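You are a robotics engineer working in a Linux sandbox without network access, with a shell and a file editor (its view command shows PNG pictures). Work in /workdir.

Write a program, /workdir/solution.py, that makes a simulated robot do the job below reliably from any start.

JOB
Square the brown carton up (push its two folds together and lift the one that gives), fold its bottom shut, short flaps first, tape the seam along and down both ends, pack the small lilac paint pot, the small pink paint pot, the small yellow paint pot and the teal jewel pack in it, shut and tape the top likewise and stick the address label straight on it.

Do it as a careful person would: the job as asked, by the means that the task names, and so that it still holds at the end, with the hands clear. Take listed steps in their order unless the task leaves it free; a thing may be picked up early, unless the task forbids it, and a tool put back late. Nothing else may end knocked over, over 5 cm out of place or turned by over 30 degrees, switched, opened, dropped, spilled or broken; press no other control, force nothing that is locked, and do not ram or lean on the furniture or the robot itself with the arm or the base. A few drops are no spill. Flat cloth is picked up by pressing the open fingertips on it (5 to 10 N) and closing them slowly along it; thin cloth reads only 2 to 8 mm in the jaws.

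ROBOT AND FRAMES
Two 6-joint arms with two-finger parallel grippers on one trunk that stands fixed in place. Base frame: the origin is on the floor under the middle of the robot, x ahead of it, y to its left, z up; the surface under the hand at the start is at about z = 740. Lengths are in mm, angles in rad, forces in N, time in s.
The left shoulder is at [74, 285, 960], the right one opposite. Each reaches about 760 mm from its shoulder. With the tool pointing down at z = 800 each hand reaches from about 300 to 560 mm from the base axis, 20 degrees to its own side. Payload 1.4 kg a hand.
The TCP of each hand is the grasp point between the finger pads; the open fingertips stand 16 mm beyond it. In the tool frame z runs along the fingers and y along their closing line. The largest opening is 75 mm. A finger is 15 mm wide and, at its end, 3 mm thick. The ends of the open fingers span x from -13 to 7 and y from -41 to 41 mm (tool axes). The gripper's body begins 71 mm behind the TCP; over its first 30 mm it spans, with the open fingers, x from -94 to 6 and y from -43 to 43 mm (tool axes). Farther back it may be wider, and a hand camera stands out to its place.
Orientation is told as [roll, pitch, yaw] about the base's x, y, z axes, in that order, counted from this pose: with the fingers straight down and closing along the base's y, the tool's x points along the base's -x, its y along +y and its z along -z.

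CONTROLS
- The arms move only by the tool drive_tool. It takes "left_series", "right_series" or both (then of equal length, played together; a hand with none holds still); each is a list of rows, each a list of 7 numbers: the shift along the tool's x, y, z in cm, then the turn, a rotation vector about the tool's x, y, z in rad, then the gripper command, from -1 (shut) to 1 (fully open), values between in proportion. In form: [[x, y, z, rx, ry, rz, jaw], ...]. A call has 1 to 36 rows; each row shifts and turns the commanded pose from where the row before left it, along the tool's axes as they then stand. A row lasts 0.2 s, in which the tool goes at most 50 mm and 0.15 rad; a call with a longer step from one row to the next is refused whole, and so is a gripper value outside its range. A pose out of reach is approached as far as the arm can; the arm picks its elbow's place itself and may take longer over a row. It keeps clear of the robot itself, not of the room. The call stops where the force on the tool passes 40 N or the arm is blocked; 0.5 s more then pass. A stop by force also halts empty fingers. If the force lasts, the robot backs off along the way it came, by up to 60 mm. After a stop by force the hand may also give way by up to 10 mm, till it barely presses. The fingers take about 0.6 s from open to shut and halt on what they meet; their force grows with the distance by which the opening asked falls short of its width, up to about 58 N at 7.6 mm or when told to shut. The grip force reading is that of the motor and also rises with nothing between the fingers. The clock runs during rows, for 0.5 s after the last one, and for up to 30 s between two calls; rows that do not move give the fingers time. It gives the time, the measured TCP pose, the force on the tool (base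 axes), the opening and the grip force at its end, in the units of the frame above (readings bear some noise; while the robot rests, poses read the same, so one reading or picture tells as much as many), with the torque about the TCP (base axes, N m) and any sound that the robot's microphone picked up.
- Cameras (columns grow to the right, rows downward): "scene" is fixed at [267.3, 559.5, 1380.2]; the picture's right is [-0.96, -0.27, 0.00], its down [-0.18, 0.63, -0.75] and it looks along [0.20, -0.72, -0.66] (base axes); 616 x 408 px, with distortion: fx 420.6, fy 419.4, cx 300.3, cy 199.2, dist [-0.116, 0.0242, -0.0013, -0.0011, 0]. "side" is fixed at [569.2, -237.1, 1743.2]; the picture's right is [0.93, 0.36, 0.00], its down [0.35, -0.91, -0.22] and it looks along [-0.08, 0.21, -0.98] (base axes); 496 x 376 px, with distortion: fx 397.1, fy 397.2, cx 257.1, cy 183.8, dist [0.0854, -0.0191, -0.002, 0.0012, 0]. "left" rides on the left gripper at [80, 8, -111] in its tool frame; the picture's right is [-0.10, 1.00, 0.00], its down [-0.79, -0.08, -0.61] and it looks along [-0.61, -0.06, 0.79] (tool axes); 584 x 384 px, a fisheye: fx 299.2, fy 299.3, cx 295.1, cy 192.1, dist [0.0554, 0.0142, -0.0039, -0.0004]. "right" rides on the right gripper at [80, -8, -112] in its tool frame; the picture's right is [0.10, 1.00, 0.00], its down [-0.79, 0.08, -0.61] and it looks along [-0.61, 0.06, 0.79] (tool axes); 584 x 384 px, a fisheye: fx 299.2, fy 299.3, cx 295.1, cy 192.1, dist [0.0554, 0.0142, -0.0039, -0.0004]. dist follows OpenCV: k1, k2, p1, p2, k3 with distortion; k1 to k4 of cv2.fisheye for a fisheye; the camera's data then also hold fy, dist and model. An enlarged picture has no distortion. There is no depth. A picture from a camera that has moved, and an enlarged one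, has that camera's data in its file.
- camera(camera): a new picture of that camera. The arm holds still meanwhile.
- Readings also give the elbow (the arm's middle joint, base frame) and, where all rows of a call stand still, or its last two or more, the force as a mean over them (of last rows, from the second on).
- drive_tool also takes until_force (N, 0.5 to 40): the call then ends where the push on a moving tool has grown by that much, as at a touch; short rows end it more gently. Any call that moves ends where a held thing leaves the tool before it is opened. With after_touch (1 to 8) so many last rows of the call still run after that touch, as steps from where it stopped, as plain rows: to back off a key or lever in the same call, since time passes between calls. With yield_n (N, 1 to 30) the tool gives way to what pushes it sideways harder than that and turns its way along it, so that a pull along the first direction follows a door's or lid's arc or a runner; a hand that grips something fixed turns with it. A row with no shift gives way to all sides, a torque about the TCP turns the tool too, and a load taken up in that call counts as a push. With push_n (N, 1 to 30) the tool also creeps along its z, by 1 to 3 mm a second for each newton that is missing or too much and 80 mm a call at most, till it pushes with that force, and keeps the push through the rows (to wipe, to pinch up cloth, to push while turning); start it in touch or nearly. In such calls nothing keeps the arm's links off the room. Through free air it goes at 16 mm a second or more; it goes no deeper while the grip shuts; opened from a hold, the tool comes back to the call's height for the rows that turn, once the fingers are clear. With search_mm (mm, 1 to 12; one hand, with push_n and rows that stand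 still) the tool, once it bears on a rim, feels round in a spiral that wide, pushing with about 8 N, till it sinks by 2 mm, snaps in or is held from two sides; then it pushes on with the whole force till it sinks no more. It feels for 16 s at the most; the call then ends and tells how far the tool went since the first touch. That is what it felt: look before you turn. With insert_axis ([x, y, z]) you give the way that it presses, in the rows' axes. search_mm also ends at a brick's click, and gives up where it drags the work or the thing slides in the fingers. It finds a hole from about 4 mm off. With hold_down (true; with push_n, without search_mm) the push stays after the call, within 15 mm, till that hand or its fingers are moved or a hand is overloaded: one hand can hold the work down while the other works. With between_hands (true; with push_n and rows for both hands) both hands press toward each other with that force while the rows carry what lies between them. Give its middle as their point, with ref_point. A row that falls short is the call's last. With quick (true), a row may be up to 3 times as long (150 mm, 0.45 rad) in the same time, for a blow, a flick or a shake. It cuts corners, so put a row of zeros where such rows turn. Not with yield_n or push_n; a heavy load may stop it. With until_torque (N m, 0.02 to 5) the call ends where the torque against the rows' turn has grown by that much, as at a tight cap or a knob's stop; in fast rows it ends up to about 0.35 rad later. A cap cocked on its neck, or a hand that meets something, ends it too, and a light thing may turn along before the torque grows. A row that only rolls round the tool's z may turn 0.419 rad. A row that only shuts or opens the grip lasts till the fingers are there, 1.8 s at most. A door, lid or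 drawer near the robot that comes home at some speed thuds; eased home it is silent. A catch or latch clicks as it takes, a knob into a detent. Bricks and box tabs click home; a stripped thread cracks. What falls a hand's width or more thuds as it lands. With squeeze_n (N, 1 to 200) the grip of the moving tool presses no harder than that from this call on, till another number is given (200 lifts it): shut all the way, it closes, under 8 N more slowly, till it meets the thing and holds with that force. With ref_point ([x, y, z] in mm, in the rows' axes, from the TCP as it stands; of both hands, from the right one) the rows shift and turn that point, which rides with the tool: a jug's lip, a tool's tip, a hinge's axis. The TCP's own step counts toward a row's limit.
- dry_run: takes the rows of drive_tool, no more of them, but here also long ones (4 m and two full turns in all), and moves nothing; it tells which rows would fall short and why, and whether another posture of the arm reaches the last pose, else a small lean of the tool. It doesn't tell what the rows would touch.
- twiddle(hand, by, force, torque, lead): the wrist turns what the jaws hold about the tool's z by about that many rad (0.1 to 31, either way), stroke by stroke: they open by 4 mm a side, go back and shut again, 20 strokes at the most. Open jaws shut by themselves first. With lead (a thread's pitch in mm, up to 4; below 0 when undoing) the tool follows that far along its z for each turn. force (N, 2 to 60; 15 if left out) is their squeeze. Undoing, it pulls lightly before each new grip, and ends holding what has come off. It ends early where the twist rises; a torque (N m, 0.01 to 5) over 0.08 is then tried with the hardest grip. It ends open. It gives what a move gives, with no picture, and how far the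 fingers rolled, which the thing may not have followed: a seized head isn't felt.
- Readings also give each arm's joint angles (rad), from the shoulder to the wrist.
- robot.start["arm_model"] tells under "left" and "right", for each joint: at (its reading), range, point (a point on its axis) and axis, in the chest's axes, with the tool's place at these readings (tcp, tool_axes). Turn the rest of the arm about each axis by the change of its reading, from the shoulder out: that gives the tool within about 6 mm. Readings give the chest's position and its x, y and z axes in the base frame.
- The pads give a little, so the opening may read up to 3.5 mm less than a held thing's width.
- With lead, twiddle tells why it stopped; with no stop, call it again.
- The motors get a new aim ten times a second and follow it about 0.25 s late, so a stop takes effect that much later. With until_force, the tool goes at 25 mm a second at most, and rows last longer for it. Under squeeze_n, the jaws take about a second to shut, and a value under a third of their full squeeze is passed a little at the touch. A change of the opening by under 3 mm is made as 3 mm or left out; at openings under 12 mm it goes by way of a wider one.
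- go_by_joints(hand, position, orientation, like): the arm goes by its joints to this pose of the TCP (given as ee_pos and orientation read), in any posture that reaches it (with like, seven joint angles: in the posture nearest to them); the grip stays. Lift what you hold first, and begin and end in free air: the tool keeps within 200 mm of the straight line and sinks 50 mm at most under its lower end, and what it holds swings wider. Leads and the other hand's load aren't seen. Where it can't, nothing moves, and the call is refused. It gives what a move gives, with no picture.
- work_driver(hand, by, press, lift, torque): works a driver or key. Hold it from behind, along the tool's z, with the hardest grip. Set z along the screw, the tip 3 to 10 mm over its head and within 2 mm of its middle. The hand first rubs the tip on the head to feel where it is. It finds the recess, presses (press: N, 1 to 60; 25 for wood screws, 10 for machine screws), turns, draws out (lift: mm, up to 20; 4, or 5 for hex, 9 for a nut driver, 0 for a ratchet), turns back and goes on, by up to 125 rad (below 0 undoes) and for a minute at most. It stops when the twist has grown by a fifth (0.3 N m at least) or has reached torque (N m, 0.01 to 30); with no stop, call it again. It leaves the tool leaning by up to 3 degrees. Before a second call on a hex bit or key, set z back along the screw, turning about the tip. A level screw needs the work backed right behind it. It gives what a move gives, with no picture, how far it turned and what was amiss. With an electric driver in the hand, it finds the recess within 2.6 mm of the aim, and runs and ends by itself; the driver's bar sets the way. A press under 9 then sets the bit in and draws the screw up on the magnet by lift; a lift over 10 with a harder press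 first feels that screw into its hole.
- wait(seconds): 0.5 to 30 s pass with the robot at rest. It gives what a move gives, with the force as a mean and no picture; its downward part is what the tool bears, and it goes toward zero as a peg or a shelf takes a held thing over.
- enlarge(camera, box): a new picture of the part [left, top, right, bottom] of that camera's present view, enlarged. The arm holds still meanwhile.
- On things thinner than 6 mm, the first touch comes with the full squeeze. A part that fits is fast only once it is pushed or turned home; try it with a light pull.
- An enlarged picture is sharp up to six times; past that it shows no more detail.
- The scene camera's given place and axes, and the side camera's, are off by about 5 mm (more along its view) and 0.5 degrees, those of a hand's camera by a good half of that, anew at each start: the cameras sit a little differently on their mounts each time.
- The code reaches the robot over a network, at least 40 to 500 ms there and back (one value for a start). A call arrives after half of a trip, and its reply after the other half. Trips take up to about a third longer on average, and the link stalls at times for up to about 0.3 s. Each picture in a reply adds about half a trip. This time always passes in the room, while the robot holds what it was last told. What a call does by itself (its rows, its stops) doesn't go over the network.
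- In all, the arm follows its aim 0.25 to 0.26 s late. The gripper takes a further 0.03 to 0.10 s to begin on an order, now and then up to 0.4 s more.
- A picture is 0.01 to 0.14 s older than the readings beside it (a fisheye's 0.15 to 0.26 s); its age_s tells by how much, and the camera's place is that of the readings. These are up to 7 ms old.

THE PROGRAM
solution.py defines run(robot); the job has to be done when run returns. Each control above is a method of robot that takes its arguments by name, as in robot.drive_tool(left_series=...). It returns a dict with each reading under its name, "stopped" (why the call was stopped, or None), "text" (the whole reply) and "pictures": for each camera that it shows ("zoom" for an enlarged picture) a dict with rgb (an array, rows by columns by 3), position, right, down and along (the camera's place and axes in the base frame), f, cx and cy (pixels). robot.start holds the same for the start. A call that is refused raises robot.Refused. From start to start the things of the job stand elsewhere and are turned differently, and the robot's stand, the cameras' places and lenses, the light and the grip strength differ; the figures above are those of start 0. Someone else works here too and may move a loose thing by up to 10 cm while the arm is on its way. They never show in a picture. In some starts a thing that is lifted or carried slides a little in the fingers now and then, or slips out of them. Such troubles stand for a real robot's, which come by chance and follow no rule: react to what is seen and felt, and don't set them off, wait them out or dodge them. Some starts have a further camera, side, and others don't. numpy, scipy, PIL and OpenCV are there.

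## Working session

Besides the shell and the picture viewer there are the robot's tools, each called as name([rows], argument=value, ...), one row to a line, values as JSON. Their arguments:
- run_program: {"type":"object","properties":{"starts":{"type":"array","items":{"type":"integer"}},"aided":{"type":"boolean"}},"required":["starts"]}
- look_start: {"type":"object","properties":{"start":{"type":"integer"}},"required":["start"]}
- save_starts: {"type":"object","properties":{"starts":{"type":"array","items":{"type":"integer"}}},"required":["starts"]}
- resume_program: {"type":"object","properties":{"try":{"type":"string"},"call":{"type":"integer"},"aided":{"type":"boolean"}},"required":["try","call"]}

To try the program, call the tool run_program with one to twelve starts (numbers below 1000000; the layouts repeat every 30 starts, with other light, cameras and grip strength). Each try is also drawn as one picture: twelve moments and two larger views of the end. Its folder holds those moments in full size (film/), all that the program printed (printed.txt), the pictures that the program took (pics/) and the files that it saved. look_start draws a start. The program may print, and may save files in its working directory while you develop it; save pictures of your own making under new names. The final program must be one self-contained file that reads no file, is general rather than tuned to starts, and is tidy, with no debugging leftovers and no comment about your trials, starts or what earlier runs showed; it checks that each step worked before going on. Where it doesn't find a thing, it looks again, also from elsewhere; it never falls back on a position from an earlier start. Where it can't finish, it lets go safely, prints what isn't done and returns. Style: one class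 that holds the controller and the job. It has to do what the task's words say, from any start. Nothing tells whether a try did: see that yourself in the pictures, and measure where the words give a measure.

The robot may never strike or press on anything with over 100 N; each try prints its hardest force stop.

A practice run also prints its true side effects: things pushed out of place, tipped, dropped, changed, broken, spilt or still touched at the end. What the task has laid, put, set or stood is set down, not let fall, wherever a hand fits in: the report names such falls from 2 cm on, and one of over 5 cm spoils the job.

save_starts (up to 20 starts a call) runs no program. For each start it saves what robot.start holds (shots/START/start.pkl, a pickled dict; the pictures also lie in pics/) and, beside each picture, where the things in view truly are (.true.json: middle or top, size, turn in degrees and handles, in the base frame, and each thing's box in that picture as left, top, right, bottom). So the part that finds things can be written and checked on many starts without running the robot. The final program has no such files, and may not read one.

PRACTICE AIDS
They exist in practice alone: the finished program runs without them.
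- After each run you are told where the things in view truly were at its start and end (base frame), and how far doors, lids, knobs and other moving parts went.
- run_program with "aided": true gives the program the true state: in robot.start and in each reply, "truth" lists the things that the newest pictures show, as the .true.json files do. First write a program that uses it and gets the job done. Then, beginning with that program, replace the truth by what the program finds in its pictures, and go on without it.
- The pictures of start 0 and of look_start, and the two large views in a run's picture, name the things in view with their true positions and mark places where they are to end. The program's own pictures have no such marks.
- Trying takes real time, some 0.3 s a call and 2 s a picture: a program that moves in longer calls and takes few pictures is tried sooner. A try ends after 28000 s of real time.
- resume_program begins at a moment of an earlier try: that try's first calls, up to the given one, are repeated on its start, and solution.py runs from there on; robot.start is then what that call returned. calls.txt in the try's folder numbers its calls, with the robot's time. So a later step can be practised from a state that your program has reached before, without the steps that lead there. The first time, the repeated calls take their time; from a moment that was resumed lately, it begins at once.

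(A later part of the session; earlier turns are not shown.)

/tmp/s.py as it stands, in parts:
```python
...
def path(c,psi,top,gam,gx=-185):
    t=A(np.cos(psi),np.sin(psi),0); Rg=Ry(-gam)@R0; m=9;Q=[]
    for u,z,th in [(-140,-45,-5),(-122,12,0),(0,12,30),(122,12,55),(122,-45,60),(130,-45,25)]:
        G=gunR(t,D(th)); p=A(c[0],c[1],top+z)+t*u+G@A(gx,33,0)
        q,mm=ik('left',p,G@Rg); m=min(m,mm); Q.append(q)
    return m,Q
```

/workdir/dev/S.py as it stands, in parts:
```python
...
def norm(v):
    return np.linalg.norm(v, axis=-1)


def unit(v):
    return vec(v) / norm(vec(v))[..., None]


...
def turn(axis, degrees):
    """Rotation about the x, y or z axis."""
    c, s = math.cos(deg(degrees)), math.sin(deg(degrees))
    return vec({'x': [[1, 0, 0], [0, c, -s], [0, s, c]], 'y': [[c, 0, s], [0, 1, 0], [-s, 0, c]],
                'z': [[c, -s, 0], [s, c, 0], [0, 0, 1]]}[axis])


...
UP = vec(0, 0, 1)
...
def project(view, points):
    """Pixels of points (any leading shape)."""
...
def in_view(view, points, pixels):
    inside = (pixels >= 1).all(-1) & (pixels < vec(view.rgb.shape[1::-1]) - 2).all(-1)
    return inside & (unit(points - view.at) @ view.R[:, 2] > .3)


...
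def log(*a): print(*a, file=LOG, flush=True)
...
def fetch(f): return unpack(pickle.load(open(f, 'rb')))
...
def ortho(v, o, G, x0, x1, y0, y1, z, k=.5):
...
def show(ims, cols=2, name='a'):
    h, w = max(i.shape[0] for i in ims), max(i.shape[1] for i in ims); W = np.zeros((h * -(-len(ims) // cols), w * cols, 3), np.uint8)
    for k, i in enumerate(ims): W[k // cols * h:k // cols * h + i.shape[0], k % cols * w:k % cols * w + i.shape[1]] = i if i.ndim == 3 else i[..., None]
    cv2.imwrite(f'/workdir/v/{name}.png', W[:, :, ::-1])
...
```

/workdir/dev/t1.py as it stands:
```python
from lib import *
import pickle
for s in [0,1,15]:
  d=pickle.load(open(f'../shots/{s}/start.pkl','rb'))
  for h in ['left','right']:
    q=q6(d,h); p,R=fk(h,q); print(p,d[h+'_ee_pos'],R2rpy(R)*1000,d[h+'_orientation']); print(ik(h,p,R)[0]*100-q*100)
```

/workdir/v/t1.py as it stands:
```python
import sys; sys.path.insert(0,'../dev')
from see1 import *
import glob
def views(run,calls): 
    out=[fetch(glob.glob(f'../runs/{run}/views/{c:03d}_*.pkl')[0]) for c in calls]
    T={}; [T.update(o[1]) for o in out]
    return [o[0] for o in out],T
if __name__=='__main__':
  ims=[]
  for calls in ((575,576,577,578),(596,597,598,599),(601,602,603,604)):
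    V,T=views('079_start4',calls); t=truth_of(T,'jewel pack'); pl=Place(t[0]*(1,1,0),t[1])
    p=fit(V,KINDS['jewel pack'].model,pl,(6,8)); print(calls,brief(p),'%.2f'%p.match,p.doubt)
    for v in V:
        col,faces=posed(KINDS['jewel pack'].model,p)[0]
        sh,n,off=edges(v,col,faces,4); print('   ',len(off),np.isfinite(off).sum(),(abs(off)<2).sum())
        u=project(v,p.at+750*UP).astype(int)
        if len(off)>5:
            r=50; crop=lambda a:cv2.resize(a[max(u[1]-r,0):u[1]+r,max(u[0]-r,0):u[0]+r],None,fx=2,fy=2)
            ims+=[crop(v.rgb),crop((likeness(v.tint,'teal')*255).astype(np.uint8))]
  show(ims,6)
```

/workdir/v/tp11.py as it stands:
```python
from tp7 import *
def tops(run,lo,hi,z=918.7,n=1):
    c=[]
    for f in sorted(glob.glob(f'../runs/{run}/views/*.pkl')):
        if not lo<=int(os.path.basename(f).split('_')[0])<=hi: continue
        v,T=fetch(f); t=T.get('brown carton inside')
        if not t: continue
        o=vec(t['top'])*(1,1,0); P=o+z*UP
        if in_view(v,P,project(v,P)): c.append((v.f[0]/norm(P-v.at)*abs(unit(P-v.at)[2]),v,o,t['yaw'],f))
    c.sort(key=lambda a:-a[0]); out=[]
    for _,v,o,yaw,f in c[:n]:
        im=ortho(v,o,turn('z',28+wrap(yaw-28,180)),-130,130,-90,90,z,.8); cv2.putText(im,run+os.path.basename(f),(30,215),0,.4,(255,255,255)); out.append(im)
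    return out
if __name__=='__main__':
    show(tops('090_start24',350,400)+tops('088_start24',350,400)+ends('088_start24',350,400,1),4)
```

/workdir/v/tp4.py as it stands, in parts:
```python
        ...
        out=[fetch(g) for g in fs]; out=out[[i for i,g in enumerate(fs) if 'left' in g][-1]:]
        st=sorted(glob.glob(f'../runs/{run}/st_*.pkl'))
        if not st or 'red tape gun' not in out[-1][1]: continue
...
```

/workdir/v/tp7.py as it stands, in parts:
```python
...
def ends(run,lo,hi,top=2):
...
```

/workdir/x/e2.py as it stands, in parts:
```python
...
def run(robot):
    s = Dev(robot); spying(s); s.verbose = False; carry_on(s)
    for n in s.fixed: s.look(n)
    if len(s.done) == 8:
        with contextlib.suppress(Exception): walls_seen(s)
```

run_program(starts=[0,1,2,4,7,17,21,26], aided=true)

```text
start 0: the program ran to its end; ended at 1438 s after 1028 calls; force stops 1, the hardest at 40 N; side effects: none; picture: runs/093_start0/film.png
truly, at the start (base frame, mm): brown carton middle [452.0, 99.0, 742.0], turned -92.0 degrees; small lilac paint pot middle [462.0, -262.0, 759.0], turned 104.0 degrees; brown carton inside top [407.0, 101.0, 818.0], turned -92.0 degrees; small pink paint pot middle [363.0, -410.0, 759.0], turned 37.0 degrees; small yellow paint pot middle [531.0, -185.0, 759.0], turned -12.0 degrees; teal jewel pack middle [364.0, -325.0, 753.0], turned -93.0 degrees; address label middle [574.0, -289.0, 815.0], turned -91.0 degrees; brown carton back bottom flap middle [358.0, -47.0, 751.0], turned to 0.0 degrees (shut 90.0, open 0.0); brown carton front bottom flap middle [363.0, 102.0, 742.0], turned to 0.0 degrees (shut 90.0, open 0.0); brown carton right bottom flap middle [361.0, -83.0, 744.0],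 turned to -0.0 degrees (shut 90.0, open 0.0); brown carton left bottom flap middle [368.0, 137.0, 748.0], turned to 0.0 degrees (shut 90.0, open 0.0); brown carton back wall middle [447.0, -50.0, 751.0], turned to 178.0 degrees (shut 90.0, open 0.0); brown carton left wall middle [453.0, 135.0, 748.0], turned to 2.0 degrees (shut 90.0, open 0.0); brown carton back top flap middle [536.0, -53.0, 751.0], turned to 0.0 degrees (shut 90.0, open 0.0); brown carton front top flap middle [541.0, 96.0, 742.0], turned to 0.0 degrees (shut 90.0, open 0.0); brown carton left top flap middle [538.0, 132.0, 748.0], turned to 0.0 degrees (shut 90.0, open 0.0)
truly, at the end (base frame, mm): brown carton middle [395.0, -82.0, 792.0], turned -160.0 degrees; address label middle [341.0, -52.0, 845.0], turned -72.0 degrees; red tape gun middle [477.0, 323.0, 769.0], turned 7.0 degrees; brown carton right top flap middle [298.0, -35.0, 839.0], turned to 90.8 degrees (shut 90.0, open 0.0); brown carton back wall middle [340.0, 61.0, 792.0], turned to 91.2 degrees (shut 90.0, open 0.0); brown carton right wall middle [262.0, -48.0, 792.0], turned to 88.8 degrees (shut 90.0, open 0.0); brown carton front top flap middle [382.0, -46.0, 843.0], turned to 90.1 degrees (shut 90.0, open 0.0); brown carton back top flap middle [353.0, 25.0, 843.0], turned to 90.4 degrees (shut 90.0, open 0.0)
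truly, parts that move: brown carton back bottom flap turns from 90 (shut) to 0 (open) degrees: 0 at the start, -1.5 to 90.4 on the way, 90 at the end; brown carton front bottom flap turns from 90 (shut) to 0 (open) degrees: 0 at the start, -1.7 to 90.5 on the way, 90 at the end; brown carton right bottom flap turns from 90 (shut) to 0 (open) degrees: -0 at the start, -0 to 162.5 on the way, 89.7 at the end; brown carton left bottom flap turns from 90 (shut) to 0 (open) degrees: 0 at the start, 0 to 166.7 on the way, 89.7 at the end; brown carton back wall turns from 90 (shut) to 0 (open) degrees: 178 at the start, 45 to 178 on the way, 91.2 at the end; brown carton left wall turns from 90 (shut) to 0 (open) degrees: 2 at the start, 2 to 135 on the way, 88.8 at the end; brown carton back top flap turns from 90 (shut) to 0 (open) degrees: 0 at the start, -1.1 to 90.6 on the way, 90.4 at the end; brown carton front top flap turns from 90 (shut) to 0 (open) degrees: 0 at the start, -5.3 to 90.1 on the way, 90.1 at the end
The parcel is packed, taped and labelled.

start 1: the program ran to its end; ended at 1429 s after 883 calls; force stops 0; side effects: none; picture: runs/093_start1/film.png
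truly, at the start (base frame, mm): brown carton middle [515.0, 31.0, 742.0], turned -119.0 degrees; small lilac paint pot middle [593.0, -219.0, 759.0], turned 5.0 degrees; brown carton inside top [476.0, 52.0, 818.0], turned -119.0 degrees; small pink paint pot middle [360.0, -230.0, 759.0], turned -63.0 degrees; small yellow paint pot middle [394.0, -416.0, 759.0], turned 32.0 degrees; teal jewel pack middle [297.0, -333.0, 753.0], turned 39.0 degrees; address label middle [562.0, -359.0, 815.0], turned -59.0 degrees; brown carton back bottom flap middle [365.0, -58.0, 751.0], turned to 0.0 degrees (shut 90.0, open 0.0); brown carton right bottom flap middle [352.0, -91.0, 744.0], turned to -0.0 degrees (shut 90.0, open 0.0); brown carton front bottom flap middle [437.0, 73.0, 742.0], turned to 0.0 degrees (shut 90.0, open 0.0); brown carton back wall middle [443.0, -101.0, 751.0], turned to 178.0 degrees (shut 90.0, open 0.0); brown carton right wall middle [426.0, -132.0, 744.0], turned to 2.0 degrees (shut 90.0, open 0.0); brown carton left bottom flap middle [458.0, 102.0, 748.0], turned to 0.0 degrees (shut 90.0, open 0.0); brown carton left wall middle [532.0, 61.0, 748.0], turned to 2.0 degrees (shut 90.0, open 0.0); brown carton back top flap middle [521.0, -143.0, 751.0], turned to 0.0 degrees (shut 90.0, open 0.0); red tape gun middle [392.0, 268.0, 769.0], turned 14.0 degrees
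truly, at the end (base frame, mm): brown carton middle [427.0, -84.0, 792.0], turned -163.0 degrees; address label middle [416.0, -41.0, 845.0], turned -77.0 degrees; red tape gun middle [392.0, 265.0, 769.0], turned 13.0 degrees; brown carton right top flap middle [332.0, -32.0, 838.0], turned to 92.0 degrees (shut 90.0, open 0.0); brown carton right wall middle [295.0, -44.0, 792.0], turned to 88.2 degrees (shut 90.0, open 0.0); brown carton back wall middle [377.0, 61.0, 792.0], turned to 91.8 degrees (shut 90.0, open 0.0); brown carton front top flap middle [416.0, -47.0, 843.0], turned to 90.4 degrees (shut 90.0, open 0.0); brown carton back top flap middle [389.0, 25.0, 843.0], turned to 90.4 degrees (shut 90.0, open 0.0); label feeder middle [584.0, -345.0, 777.0], turned -59.0 degrees; folded teal t-shirt middle [563.0, 495.0, 771.0], turned -89.0 degrees
truly, parts that move: brown carton back bottom flap turns from 90 (shut) to 0 (open) degrees: 0 at the start, 0 to 90.4 on the way, 90 at the end; brown carton right bottom flap turns from 90 (shut) to 0 (open) degrees: -0 at the start, -0 to 159.5 on the way, 89.8 at the end; brown carton front bottom flap turns from 90 (shut) to 0 (open) degrees: 0 at the start, 0 to 90.5 on the way, 90.1 at the end; brown carton back wall turns from 90 (shut) to 0 (open) degrees: 178 at the start, 45 to 178 on the way, 91.8 at the end; brown carton right wall turns from 90 (shut) to 0 (open) degrees: 2 at the start, 2 to 135 on the way, 88.2 at the end; brown carton left bottom flap turns from 90 (shut) to 0 (open) degrees: 0 at the start, 0 to 165.9 on the way, 89.7 at the end; brown carton left wall turns from 90 (shut) to 0 (open) degrees: 2 at the start, 2 to 135 on the way, 88.2 at the end; brown carton back top flap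 turns from 90 (shut) to 0 (open) degrees: 0 at the start, -1.1 to 90.5 on the way, 90.4 at the end
The parcel is packed, taped and labelled.

start 2: the program ran to its end; ended at 350 s after 155 calls; force stops 0; side effects: none; picture: runs/093_start2/film.png
truly, at the start (base frame, mm): brown carton middle [393.0, 5.0, 742.0], turned -90.0 degrees; small lilac paint pot middle [235.0, -481.0, 759.0], turned 37.0 degrees; brown carton inside top [348.0, 5.0, 818.0], turned -90.0 degrees; small pink paint pot middle [315.0, -388.0, 759.0], turned 103.0 degrees; small yellow paint pot middle [335.0, -298.0, 759.0], turned -67.0 degrees; teal jewel pack middle [221.0, -327.0, 753.0], turned -42.0 degrees; address label middle [416.0, -423.0, 815.0], turned -96.0 degrees; brown carton front bottom flap middle [304.0, 5.0, 742.0], turned to 0.0 degrees (shut 90.0, open 0.0); brown carton left bottom flap middle [308.0, 40.0, 748.0], turned to 0.0 degrees (shut 90.0, open 0.0); label feeder middle [442.0, -426.0, 777.0], turned -96.0 degrees; brown carton back bottom flap middle [304.0, -145.0, 751.0], turned to 0.0 degrees (shut 90.0, open 0.0); brown carton left wall middle [393.0, 40.0, 748.0], turned to 2.0 degrees (shut 90.0, open 0.0); brown carton right bottom flap middle [308.0, -180.0, 744.0], turned to -0.0 degrees (shut 90.0, open 0.0); brown carton back wall middle [393.0, -145.0, 751.0], turned to 178.0 degrees (shut 90.0, open 0.0); brown carton right wall middle [393.0, -180.0, 744.0], turned to 2.0 degrees (shut 90.0, open 0.0); brown carton left top flap middle [478.0, 40.0, 748.0], turned to 0.0 degrees (shut 90.0, open 0.0)
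truly, at the end (base frame, mm): brown carton middle [441.0, -13.0, 742.0], turned -76.0 degrees; small lilac paint pot middle [235.0, -481.0, 759.0], turned 37.0 degrees; brown carton inside top [398.0, -24.0, 818.0], turned -76.0 degrees; small pink paint pot middle [315.0, -388.0, 759.0], turned 103.0 degrees; small yellow paint pot middle [302.0, -511.0, 759.0], turned -109.0 degrees; teal jewel pack middle [221.0, -327.0, 753.0], turned -42.0 degrees; address label middle [416.0, -423.0, 815.0], turned -96.0 degrees; label feeder middle [442.0, -426.0, 777.0], turned -96.0 degrees; brown carton right bottom flap middle [392.0, -164.0, 815.0], turned to 0.0 degrees (shut 90.0, open 0.0); red tape gun middle [367.0, 210.0, 769.0], turned 8.0 degrees; brown carton back bottom flap middle [366.0, -77.0, 889.0], turned to 0.0 degrees (shut 90.0, open 0.0); folded teal t-shirt middle [513.0, 445.0, 771.0], turned -89.0 degrees; brown carton left bottom flap middle [337.0, 53.0, 816.0], turned to -0.0 degrees (shut 90.0, open 0.0); brown carton right wall middle [474.0, -143.0, 815.0], turned to 73.0 degrees (shut 90.0, open 0.0); folded teal t-shirt middle [523.0, 449.0, 750.0], turned -91.0 degrees; brown carton left wall middle [419.0, 74.0, 816.0], turned to 73.0 degrees (shut 90.0, open 0.0)
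truly, parts that move: brown carton front bottom flap turns from 90 (shut) to 0 (open) degrees: 0 at the start, 0 to 1 on the way, 1 at the end; brown carton left bottom flap turns from 90 (shut) to 0 (open) degrees: 0 at the start, 0 to 0 on the way, -0 at the end; brown carton back bottom flap turns from 90 (shut) to 0 (open) degrees: 0 at the start, 0 to 0 on the way, 0 at the end; brown carton left wall turns from 90 (shut) to 0 (open) degrees: 2 at the start, 2 to 135 on the way, 73 at the end; brown carton right bottom flap turns from 90 (shut) to 0 (open) degrees: -0 at the start, -0 to -0 on the way, 0 at the end; brown carton back wall turns from 90 (shut) to 0 (open) degrees: 178 at the start, 45 to 178 on the way, 107 at the end; brown carton right wall turns from 90 (shut) to 0 (open) degrees: 2 at the start, 2 to 135 on the way, 73 at the end; brown carton left top flap turns from 90 (shut) to 0 (open) degrees: 0 at the start, 0 to 0 on the way, -0 at the end
Trying to square the carton up: the left hand cannot get at the blank
Trying to square the carton up: the left hand cannot get at the blank
Trying to square the carton up: the left hand cannot get at the blank
Not done: square the carton up, shut and tape the bottom, turn the carton over, pack the goods, shut and tape the top, stick the label on, put the tape gun back

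start 4: the program ran to its end; ended at 1497 s after 1058 calls; force stops 0; side effects: none; picture: runs/093_start4/film.png
truly, at the start (base frame, mm): brown carton middle [438.0, 133.0, 742.0], turned -25.0 degrees; small lilac paint pot middle [756.0, -102.0, 759.0], turned -118.0 degrees; brown carton inside top [419.0, 93.0, 818.0], turned -25.0 degrees; small pink paint pot middle [520.0, -124.0, 759.0], turned -40.0 degrees; small yellow paint pot middle [607.0, -240.0, 759.0], turned 138.0 degrees; teal jewel pack middle [704.0, -155.0, 753.0], turned 127.0 degrees; address label middle [768.0, 24.0, 815.0], turned -61.0 degrees; brown carton left bottom flap middle [370.0, 71.0, 748.0], turned to 0.0 degrees (shut 90.0, open 0.0); brown carton front bottom flap middle [400.0, 53.0, 742.0], turned to 0.0 degrees (shut 90.0, open 0.0); brown carton left wall middle [406.0, 148.0, 748.0], turned to 2.0 degrees (shut 90.0, open 0.0); brown carton left top flap middle [442.0, 225.0, 748.0], turned to 0.0 degrees (shut 90.0, open 0.0); brown carton front top flap middle [476.0, 213.0, 742.0], turned to 0.0 degrees (shut 90.0, open 0.0); brown carton back bottom flap middle [535.0, -11.0, 751.0], turned to 0.0 degrees (shut 90.0, open 0.0); brown carton back wall middle [573.0, 69.0, 751.0], turned to 178.0 degrees (shut 90.0, open 0.0); brown carton right bottom flap middle [569.0, -23.0, 744.0], turned to -0.0 degrees (shut 90.0, open 0.0); brown carton back top flap middle [611.0, 150.0, 751.0], turned to 0.0 degrees (shut 90.0, open 0.0)
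truly, at the end (base frame, mm): brown carton middle [461.0, -32.0, 792.0], turned -155.0 degrees; address label middle [441.0, 14.0, 845.0], turned -63.0 degrees; red tape gun middle [278.0, 379.0, 769.0], turned 56.0 degrees; folded teal t-shirt middle [189.0, 607.0, 771.0], turned -44.0 degrees; folded teal t-shirt middle [193.0, 617.0, 750.0], turned -46.0 degrees; brown carton back wall middle [392.0, 106.0, 792.0], turned to 91.3 degrees (shut 90.0, open 0.0); brown carton back top flap middle [409.0, 71.0, 843.0], turned to 90.4 degrees (shut 90.0, open 0.0); brown carton right top flap middle [360.0, 6.0, 837.0], turned to 93.9 degrees (shut 90.0, open 0.0); brown carton right wall middle [326.0, -11.0, 792.0], turned to 88.7 degrees (shut 90.0, open 0.0)
truly, parts that move: brown carton left bottom flap turns from 90 (shut) to 0 (open) degrees: 0 at the start, 0 to 163.9 on the way, 89.7 at the end; brown carton front bottom flap turns from 90 (shut) to 0 (open) degrees: 0 at the start, -1.5 to 90.5 on the way, 90 at the end; brown carton left wall turns from 90 (shut) to 0 (open) degrees: 2 at the start, 2 to 135 on the way, 88.7 at the end; brown carton left top flap turns from 90 (shut) to 0 (open) degrees: 0 at the start, -1.5 to 149 on the way, 91.2 at the end; brown carton front top flap turns from 90 (shut) to 0 (open) degrees: 0 at the start, -4.6 to 90.5 on the way, 90.4 at the end; brown carton back bottom flap turns from 90 (shut) to 0 (open) degrees: 0 at the start, -1.4 to 90 on the way, 90 at the end; brown carton back wall turns from 90 (shut) to 0 (open) degrees: 178 at the start, 45 to 178 on the way, 91.3 at the end; brown carton right bottom flap turns from 90 (shut) to 0 (open) degrees: -0 at the start, -0.1 to 165.6 on the way, 89.8 at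 the end
The parcel is packed, taped and labelled.

start 7: the program ran to its end; ended at 1394 s after 879 calls; force stops 0; side effects: none; picture: runs/093_start7/film.png
truly, at the start (base frame, mm): brown carton middle [493.0, 55.0, 742.0], turned -90.0 degrees; small lilac paint pot middle [399.0, -348.0, 759.0], turned 105.0 degrees; brown carton inside top [448.0, 55.0, 818.0], turned -90.0 degrees; small pink paint pot middle [651.0, -298.0, 759.0], turned -106.0 degrees; small yellow paint pot middle [521.0, -483.0, 759.0], turned -19.0 degrees; teal jewel pack middle [347.0, -464.0, 753.0], turned 157.0 degrees; address label middle [510.0, -283.0, 815.0], turned -84.0 degrees; brown carton front bottom flap middle [404.0, 55.0, 742.0], turned to 0.0 degrees (shut 90.0, open 0.0); brown carton back bottom flap middle [404.0, -95.0, 751.0], turned to 0.0 degrees (shut 90.0, open 0.0); brown carton left bottom flap middle [408.0, 90.0, 748.0], turned to 0.0 degrees (shut 90.0, open 0.0); brown carton left wall middle [493.0, 90.0, 748.0], turned to 2.0 degrees (shut 90.0, open 0.0); brown carton back wall middle [493.0, -95.0, 751.0], turned to 178.0 degrees (shut 90.0, open 0.0); label feeder middle [536.0, -280.0, 777.0], turned -84.0 degrees; brown carton left top flap middle [578.0, 90.0, 748.0], turned to 0.0 degrees (shut 90.0, open 0.0); brown carton front top flap middle [582.0, 55.0, 742.0], turned to 0.0 degrees (shut 90.0, open 0.0); brown carton back top flap middle [582.0, -95.0, 751.0], turned to 0.0 degrees (shut 90.0, open 0.0)
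truly, at the end (base frame, mm): brown carton middle [441.0, -95.0, 792.0], turned -160.0 degrees; address label middle [422.0, -50.0, 845.0], turned -69.0 degrees; brown carton right top flap middle [343.0, -47.0, 838.0], turned to 91.0 degrees (shut 90.0, open 0.0); brown carton right wall middle [307.0, -61.0, 792.0], turned to 88.1 degrees (shut 90.0, open 0.0); label feeder middle [537.0, -281.0, 777.0], turned -83.0 degrees; brown carton back wall middle [385.0, 48.0, 792.0], turned to 91.9 degrees (shut 90.0, open 0.0); brown carton front top flap middle [428.0, -59.0, 843.0], turned to 90.3 degrees (shut 90.0, open 0.0); red tape gun middle [545.0, 268.0, 769.0], turned 8.0 degrees; brown carton back top flap middle [398.0, 12.0, 843.0], turned to 90.3 degrees (shut 90.0, open 0.0)
truly, parts that move: brown carton front bottom flap turns from 90 (shut) to 0 (open) degrees: 0 at the start, 0 to 90.5 on the way, 90 at the end; brown carton back bottom flap turns from 90 (shut) to 0 (open) degrees: 0 at the start, -0.2 to 90.4 on the way, 90 at the end; brown carton left bottom flap turns from 90 (shut) to 0 (open) degrees: 0 at the start, 0 to 164.7 on the way, 89.7 at the end; brown carton left wall turns from 90 (shut) to 0 (open) degrees: 2 at the start, 2 to 135 on the way, 88.1 at the end; brown carton back wall turns from 90 (shut) to 0 (open) degrees: 178 at the start, 45 to 178 on the way, 91.9 at the end; brown carton left top flap turns from 90 (shut) to 0 (open) degrees: 0 at the start, -0.6 to 167.4 on the way, 95.1 at the end; brown carton front top flap turns from 90 (shut) to 0 (open) degrees: 0 at the start, -4.8 to 90.4 on the way, 90.3 at the end; brown carton back top flap turns from 90 (shut) to 0 (open) degrees: 0 at the start, -0.7 to 90.4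 on the way, 90.3 at the end
The parcel is packed, taped and labelled.

start 17: the program ran to its end; ended at 1713 s after 911 calls; force stops 0; side effects: none; picture: runs/093_start17/film.png
truly, at the start (base frame, mm): brown carton middle [528.0, 43.0, 742.0], turned -121.0 degrees; small lilac paint pot middle [303.0, -196.0, 759.0], turned 74.0 degrees; brown carton inside top [489.0, 66.0, 818.0], turned -121.0 degrees; small pink paint pot middle [589.0, -221.0, 759.0], turned -107.0 degrees; small yellow paint pot middle [415.0, -444.0, 759.0], turned -108.0 degrees; teal jewel pack middle [365.0, -359.0, 753.0], turned -19.0 degrees; address label middle [563.0, -388.0, 815.0], turned -112.0 degrees; brown carton back bottom flap middle [374.0, -39.0, 751.0], turned to 0.0 degrees (shut 90.0, open 0.0); brown carton right bottom flap middle [359.0, -71.0, 744.0], turned to -0.0 degrees (shut 90.0, open 0.0); brown carton back wall middle [450.0, -85.0, 751.0], turned to 178.0 degrees (shut 90.0, open 0.0); brown carton front bottom flap middle [452.0, 89.0, 742.0], turned to 0.0 degrees (shut 90.0, open 0.0); brown carton right wall middle [432.0, -115.0, 744.0], turned to 2.0 degrees (shut 90.0, open 0.0); brown carton left bottom flap middle [473.0, 117.0, 748.0], turned to 0.0 degrees (shut 90.0, open 0.0); brown carton right top flap middle [505.0, -159.0, 744.0], turned to -0.0 degrees (shut 90.0, open 0.0); brown carton back top flap middle [526.0, -131.0, 751.0], turned to 0.0 degrees (shut 90.0, open 0.0); brown carton left wall middle [546.0, 73.0, 748.0], turned to 2.0 degrees (shut 90.0, open 0.0)
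truly, at the end (base frame, mm): brown carton middle [430.0, -71.0, 792.0], turned -156.0 degrees; address label middle [410.0, -29.0, 846.0], turned -66.0 degrees; red tape gun middle [472.0, 271.0, 769.0], turned 12.0 degrees; brown carton right wall middle [294.0, -48.0, 792.0], turned to 87.6 degrees (shut 90.0, open 0.0); brown carton right top flap middle [328.0, -31.0, 837.0], turned to 92.5 degrees (shut 90.0, open 0.0); brown carton back wall middle [362.0, 67.0, 792.0], turned to 92.4 degrees (shut 90.0, open 0.0); brown carton back top flap middle [377.0, 32.0, 843.0], turned to 90.3 degrees (shut 90.0, open 0.0); brown carton front top flap middle [415.0, -36.0, 843.0], turned to 90.3 degrees (shut 90.0, open 0.0)
truly, parts that move: brown carton back bottom flap turns from 90 (shut) to 0 (open) degrees: 0 at the start, -1.5 to 90.4 on the way, 90 at the end; brown carton right bottom flap turns from 90 (shut) to 0 (open) degrees: -0 at the start, -0 to 164.7 on the way, 89.7 at the end; brown carton back wall turns from 90 (shut) to 0 (open) degrees: 178 at the start, 45 to 178 on the way, 92.4 at the end; brown carton front bottom flap turns from 90 (shut) to 0 (open) degrees: 0 at the start, -2.6 to 90.4 on the way, 90 at the end; brown carton right wall turns from 90 (shut) to 0 (open) degrees: 2 at the start, 2 to 135 on the way, 87.6 at the end; brown carton left bottom flap turns from 90 (shut) to 0 (open) degrees: 0 at the start, 0 to 161.1 on the way, 89.7 at the end; brown carton right top flap turns from 90 (shut) to 0 (open) degrees: -0 at the start, -0.5 to 161.2 on the way, 92.5 at the end; brown carton back top flap turns from 90 (shut) to 0 (open) degrees: 0 at the start, -2.3 to 90.4 on the way, 90.3 at the end
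The parcel is packed, taped and labelled.

start 21: the program ran to its end; ended at 2095 s after 1194 calls; force stops 0; side effects: none; picture: runs/093_start21/film.png
truly, at the start (base frame, mm): brown carton middle [416.0, 211.0, 742.0], turned -45.0 degrees; small lilac paint pot middle [644.0, -261.0, 759.0], turned 129.0 degrees; brown carton inside top [384.0, 179.0, 818.0], turned -45.0 degrees; small pink paint pot middle [723.0, -94.0, 759.0], turned -72.0 degrees; small yellow paint pot middle [608.0, -55.0, 759.0], turned 83.0 degrees; teal jewel pack middle [601.0, -195.0, 753.0], turned 138.0 degrees; address label middle [748.0, 13.0, 815.0], turned -45.0 degrees; brown carton left bottom flap middle [331.0, 175.0, 748.0], turned to 0.0 degrees (shut 90.0, open 0.0); brown carton front bottom flap middle [353.0, 148.0, 742.0], turned to 0.0 degrees (shut 90.0, open 0.0); brown carton left wall middle [391.0, 236.0, 748.0], turned to 2.0 degrees (shut 90.0, open 0.0); brown carton back bottom flap middle [459.0, 42.0, 751.0], turned to 0.0 degrees (shut 90.0, open 0.0); brown carton right bottom flap middle [487.0, 20.0, 744.0], turned to -0.0 degrees (shut 90.0, open 0.0); brown carton back wall middle [522.0, 105.0, 751.0], turned to 178.0 degrees (shut 90.0, open 0.0); brown carton left top flap middle [451.0, 296.0, 748.0], turned to 0.0 degrees (shut 90.0, open 0.0); brown carton front top flap middle [479.0, 274.0, 742.0], turned to 0.0 degrees (shut 90.0, open 0.0); red tape gun middle [264.0, 354.0, 769.0], turned 55.0 degrees
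truly, at the end (base frame, mm): brown carton middle [443.0, -20.0, 792.0], turned -153.0 degrees; address label middle [420.0, 18.0, 845.0], turned -62.0 degrees; red tape gun middle [265.0, 357.0, 769.0], turned 54.0 degrees; folded teal t-shirt middle [189.0, 607.0, 771.0], turned -44.0 degrees; folded teal t-shirt middle [193.0, 617.0, 750.0], turned -46.0 degrees; brown carton back wall middle [369.0, 115.0, 792.0], turned to 91.7 degrees (shut 90.0, open 0.0); brown carton back top flap middle [387.0, 81.0, 843.0], turned to 90.4 degrees (shut 90.0, open 0.0); brown carton right top flap middle [340.0, 14.0, 836.0], turned to 94.4 degrees (shut 90.0, open 0.0); brown carton left top flap middle [472.0, 80.0, 838.0], turned to 92.0 degrees (shut 90.0, open 0.0); brown carton back bottom flap middle [387.0, 81.0, 742.0], turned to 90.0 degrees (shut 90.0, open 0.0); brown carton right wall middle [306.0, -4.0, 792.0], turned to 88.3 degrees (shut 90.0, open 0.0)
truly, parts that move: brown carton left bottom flap turns from 90 (shut) to 0 (open) degrees: 0 at the start, 0 to 163 on the way, 89.7 at the end; brown carton front bottom flap turns from 90 (shut) to 0 (open) degrees: 0 at the start, -1.9 to 90.6 on the way, 90 at the end; brown carton left wall turns from 90 (shut) to 0 (open) degrees: 2 at the start, 2 to 135 on the way, 88.3 at the end; brown carton back bottom flap turns from 90 (shut) to 0 (open) degrees: 0 at the start, -1.6 to 90.7 on the way, 90 at the end; brown carton right bottom flap turns from 90 (shut) to 0 (open) degrees: -0 at the start, -0.1 to 167.5 on the way, 89.7 at the end; brown carton back wall turns from 90 (shut) to 0 (open) degrees: 178 at the start, 45 to 178 on the way, 91.7 at the end; brown carton left top flap turns from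 90 (shut) to 0 (open) degrees: 0 at the start, -1.5 to 161.2 on the way, 92 at the end; brown carton front top flap turns from 90 (shut) to 0 (open) degrees: 0 at the start, -4.1 to 90.4 on the way, 90.3 at the end
Trying to shut and tape the bottom: the long flaps do not fold
Taping once more: the tape does not stick down the far wall
The parcel is packed, taped and labelled.

start 26: the program ran to its end; ended at 2046 s after 1460 calls; force stops 0; side effects: none; picture: runs/093_start26/film.png
truly, at the start (base frame, mm): brown carton middle [531.0, 59.0, 742.0], turned -101.0 degrees; small lilac paint pot middle [312.0, -198.0, 759.0], turned 109.0 degrees; brown carton inside top [487.0, 67.0, 818.0], turned -101.0 degrees; small pink paint pot middle [341.0, -278.0, 759.0], turned -147.0 degrees; small yellow paint pot middle [445.0, -415.0, 759.0], turned 58.0 degrees; teal jewel pack middle [447.0, -280.0, 753.0], turned -107.0 degrees; address label middle [572.0, -297.0, 815.0], turned -72.0 degrees; brown carton front bottom flap middle [443.0, 75.0, 742.0], turned to 0.0 degrees (shut 90.0, open 0.0); brown carton back bottom flap middle [416.0, -72.0, 751.0], turned to 0.0 degrees (shut 90.0, open 0.0); brown carton left bottom flap middle [454.0, 109.0, 748.0], turned to 0.0 degrees (shut 90.0, open 0.0); brown carton right bottom flap middle [413.0, -108.0, 744.0], turned to -0.0 degrees (shut 90.0, open 0.0); brown carton back wall middle [503.0, -89.0, 751.0], turned to 178.0 degrees (shut 90.0, open 0.0); brown carton left wall middle [537.0, 93.0, 748.0], turned to 2.0 degrees (shut 90.0, open 0.0); label feeder middle [596.0, -289.0, 777.0], turned -72.0 degrees; red tape gun middle [490.0, 311.0, 769.0], turned 9.0 degrees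; brown carton left top flap middle [621.0, 78.0, 748.0], turned to 0.0 degrees (shut 90.0, open 0.0)
truly, at the end (base frame, mm): brown carton middle [427.0, -50.0, 792.0], turned -159.0 degrees; address label middle [413.0, -9.0, 845.0], turned -69.0 degrees; red tape gun middle [496.0, 308.0, 769.0], turned 8.0 degrees; brown carton back wall middle [368.0, 92.0, 792.0], turned to 91.5 degrees (shut 90.0, open 0.0); brown carton back top flap middle [382.0, 56.0, 843.0], turned to 90.4 degrees (shut 90.0, open 0.0); brown carton right wall middle [293.0, -19.0, 792.0], turned to 88.5 degrees (shut 90.0, open 0.0); brown carton right top flap middle [328.0, -5.0, 836.0], turned to 94.2 degrees (shut 90.0, open 0.0)
truly, parts that move: brown carton front bottom flap turns from 90 (shut) to 0 (open) degrees: 0 at the start, -1.5 to 90.4 on the way, 90 at the end; brown carton back bottom flap turns from 90 (shut) to 0 (open) degrees: 0 at the start, -1.5 to 90.5 on the way, 90 at the end; brown carton left bottom flap turns from 90 (shut) to 0 (open) degrees: 0 at the start, 0 to 157.4 on the way, 89.7 at the end; brown carton right bottom flap turns from 90 (shut) to 0 (open) degrees: -0 at the start, -0 to 167.1 on the way, 89.7 at the end; brown carton back wall turns from 90 (shut) to 0 (open) degrees: 178 at the start, 45 to 178 on the way, 91.5 at the end; brown carton left wall turns from 90 (shut) to 0 (open) degrees: 2 at the start, 2 to 135 on the way, 88.5 at the end; brown carton left top flap turns from 90 (shut) to 0 (open) degrees: 0 at the start, -1 to 149.2 on the way, 91.1 at the end; brown carton right wall turns from 90 (shut) to 0 (open) degrees: 2 at the start, 2 to 135 on the way, 88.5 at the end
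Trying to square the carton up: the carton does not square up
The parcel is packed, taped and labelled.
```

```bash
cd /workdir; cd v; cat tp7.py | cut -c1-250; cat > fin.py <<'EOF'
from tp11 import *
def last(run): return max(int(os.path.basename(f).split('_')[0]) for f in glob.glob(f'../runs/{run}/views/*.pkl'))
def final(run):
    n=last(run); t=tops(run,n-16,n,844.7,1); e=ends(run,n-16,n,1)
    e=[i[i.shape[0]//2-40:] for i in e]
    return (t+e+[np.zeros((9,9,3),np.uint8)]*3)[:3]
if __name__=='__main__':
    show(sum([final(r) for r in sys.argv[1:]],[]),6)
EOF
OMP_NUM_THREADS=1 python3 fin.py 093_start{0,1,4,7,17,21,26}; for r in 0 1 4 7 17 21 26; do ls ../runs/093_start$r/views | wc -l; done
```

```text
from t1 import *
import os
def ends(run,lo,hi,top=2):
    out=[]
    for sgn in (-1,1):
        c=[]
        for f in sorted(glob.glob(f'../runs/{run}/views/*.pkl')):
            n=int(os.path.basename(f).split('_')[0])
            if not lo<=n<=hi: continue
            v,T=fetch(f); t=T.get('brown carton inside')
            if not t: continue
            G=turn('z',t['yaw']); o=vec(t['top'])*(1,1,0); P=o+G@vec(sgn*114,0,810)
            if not in_view(v,P,project(v,P)): continue
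            sc=v.f[0]/norm(P-v.at)*(unit(v.at-P)@G[:,0])*sgn
            c.append((sc,n,v,o,G))
        c.sort(key=lambda a:-a[0]); seen=[]
        for sc,n,v,o,G in c:
            if any(abs(sc-x)<.01 for x in seen) or sc<.05: continue
            seen.append(sc)
            A=np.c_[G[:,1]*sgn,UP,G[:,0]*sgn]; im=ortho(v,o+740*UP,A,-90,90,-10,200,114,.8); cv2.putText(im,f'{run[:3]}/{run[9:]} {n} {sgn:+d} {sc:.2f}',(25,255),0,.4,(255,255,255)); out.append(im)
            if len(seen)==top: break
    return out
if __name__=='__main__':
    show(ends('079_start5',378,400,1)+ends('079_start5',414,660,2)+ends('079_start5',843,940,2)+ends('077_start24',334,580,1),6)
377
311
390
315
323
427
538
```

View /workdir/v/a.png

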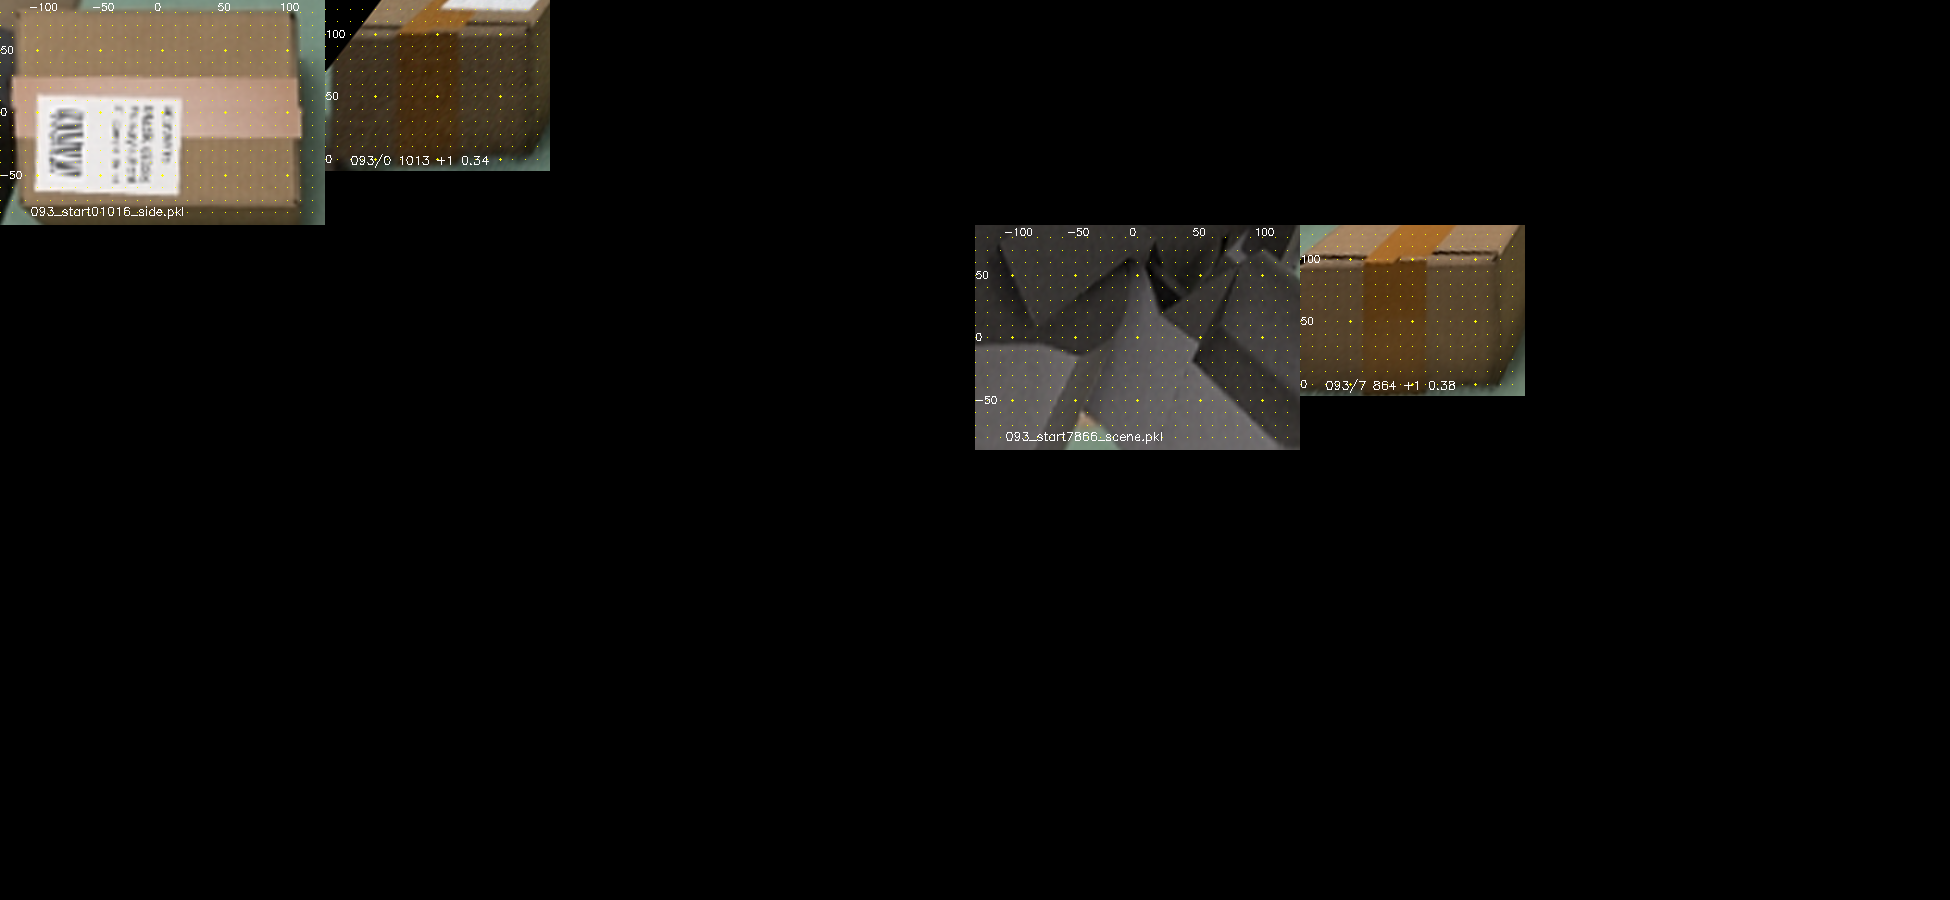

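```bash
cd /workdir/v; cat > fin.py <<'EOF'
import sys,glob,os; sys.path.insert(0,'../dev')
from S import *
def num(f): return int(re.findall(r'\d+',os.path.basename(f))[0])
def final(run):
    st=sorted(glob.glob(f'../runs/{run}/st_*.pkl'),key=num); d=fetch(st[-1]); c=d['places']['carton']; G=turn('z',c.yaw); n0=num(st[-2])-6
    V=[(num(f),fetch(f)[0]) for f in glob.glob(f'../runs/{run}/views/*.pkl') if num(f)>=n0]; out=[]
    for nrm,P,A,box in ((UP,c.at+844.7*UP,G,(-125,125,-85,85,0,1.)),)+tuple((s*G[:,0],c.at+792*UP+s*114*G[:,0],np.c_[G[:,1]*s,UP,G[:,0]*s],(-85,85,-65,65,0,1.)) for s in (-1,1)):
        best=(0,np.zeros((9,9,3),np.uint8))
        for n,v in V:
            if not in_view(v,P,project(v,P)): continue
            im=ortho(v,P,A,*box); r=im.astype(int); h,w=r.shape[:2]; r=r[20:h-20,20:w-20]; brown=((r[...,0]>r[...,2]+8)|(r.min(2)>130)).mean()
            sc=min(v.f[0]/norm(P-v.at),1)*(unit(v.at-P)@nrm)*brown**4
            if sc>best[0]: best=sc,im
        out.append(best[1])
    im=np.zeros((170,250+340,3),np.uint8); x=0
    for i,w in zip(out,(250,170,170)): im[:i.shape[0],x:x+i.shape[1]]=i; x+=w
    cv2.putText(im,run,(260,160),0,.5,(255,255,255)); return im
if __name__=='__main__': show([final(r) for r in sys.argv[1:]],2)
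EOF
OMP_NUM_THREADS=1 python3 fin.py 093_start{0,1,4,7,17,21,26}; cd ..; cat > dev/sm.sh <<'EOF'
#!/bin/bash
# sm.sh run... : troubles and notes of runs
for r in "$@"; do echo "=== $r"; grep -E '!!|note:|inside|== saved (square|shut|turn|pack|stick)' /workdir/runs/$r/log.txt | grep -vE "note: None heard: (snap|rip|rip, snap|snap, rip)$" | sed 's/\. / /g; s/\.\]/]/g; s/\[ */[/g; s/  */ /g; s/ at call / /; s/== saved //; s/out of reach, approached as far as the arm can/OOR/' | awk '/inside/{last=$0; next} {if(last!="" && /^pack/){print last; last=""} print}' | cut -c1-${W:-170} | awk '/^(square|shut|turn|pack|stick)/{printf "%s; ", $0; n=1; next} {if(n)print ""; n=0; print} END{if(n)print ""}'; done
EOF
chmod +x dev/sm.sh; dev/sm.sh 093_start{0,1,4,7,17,21,26}
```

```text
=== 093_start0
square up 230 t 381.7; shut bottom 425 t 666.0; turn over 451 t 709.5; 
#484 note: 'stopped in row 1 (right hand): the force on the tool passed its limit at 40 N (the readings are from after the stop); the commanded pose is now the measured o
 inside jewel [-37 -31 760] -5° pink [-26 37 765] lilac [21 37 765] yellow [21 -36 765]
pack goods 721 t 1016.2; shut top 894 t 1267.1; stick on 983 t 1378.9; 
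=== 093_start1
square up 145 t 315.5; shut bottom 347 t 634.5; 
#368 note: None right hand OOR: row 7 (row 7: the arm can't take that pose from this posture; short by 9.0 mm and 0.017 rad)
turn over 374 t 683.8; 
 inside jewel [-34 -34 760] -1° pink [-27 37 765] yellow [25 33 765] lilac [27 -36 765]
pack goods 622 t 1012.6; shut top 794 t 1291.8; stick on 838 t 1360.8; 
=== 093_start4
square up 182 t 344.6; shut bottom 385 t 646.8; turn over 411 t 691.3; 
#622 note: 'stopped in row 1 (right hand): the held thing left the tool; the commanded pose is now the measured one' stopped in row 1 (right hand): the held thing left th
#712 note: None right hand OOR: row 1 (row 1: the arm can't take that pose from this posture; short by 0.0 mm and 0.052 rad)
 inside pink [-29 -34 765] yellow [-18 38 763] jewel [45 29 760] -1° lilac [19 -36 765]
pack goods 759 t 1083.5; shut top 970 t 1372.9; stick on 1015 t 1438.0; 
=== 093_start7
square up 137 t 303.6; shut bottom 341 t 623.9; turn over 367 t 671.3; 
 inside jewel [-37 -34 760] -5° lilac [-17 38 763] yellow [28 35 766] pink [20 -38 765]
pack goods 601 t 966.3; shut top 790 t 1261.0; stick on 834 t 1328.4; 
=== 093_start17
square up 183 t 420.2; shut bottom 381 t 794.0; turn over 407 t 849.9; 
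#500 note: None right hand OOR: row 8 (row 8: the arm can't take that pose from this posture; short by 9.0 mm and 0.035 rad)
 inside lilac [-25 -40 765] jewel [-36 37 760] 1° yellow [22 36 765] pink [25 -32 765]
pack goods 631 t 1197.0; shut top 821 t 1553.5; stick on 866 t 1635.1; 
=== 093_start21
square up 184 t 398.2; 
!! TROUBLE shut and tape the bottom Trouble('the long flaps do not fold') [('close', 2133), ('fold_longs', 1839)]
!! tape pass failed: the tape does not stick down the far wall
shut bottom 609 t 1157.5; turn over 635 t 1209.7; 
#735 note: None right hand OOR: row 5 (row 5: the arm can't take that pose from this posture; short by 9.0 mm and 0.052 rad)
 inside jewel [-35 -36 760] 3° lilac [-26 36 765] yellow [21 35 765] pink [23 -36 765]
pack goods 918 t 1612.2; shut top 1087 t 1917.0; stick on 1151 t 2017.4; 
=== 093_start26
!! TROUBLE square the carton up Trouble('the carton does not square up') [('erect', 1707)]
square up 567 t 845.3; shut bottom 808 t 1195.0; turn over 834 t 1241.1; 
 inside lilac [-30 -40 766] pink [-30 37 765] yellow [17 39 765] jewel [36 -37 761] -4°
pack goods 1091 t 1543.1; shut top 1370 t 1919.2; stick on 1415 t 1984.4; 
```

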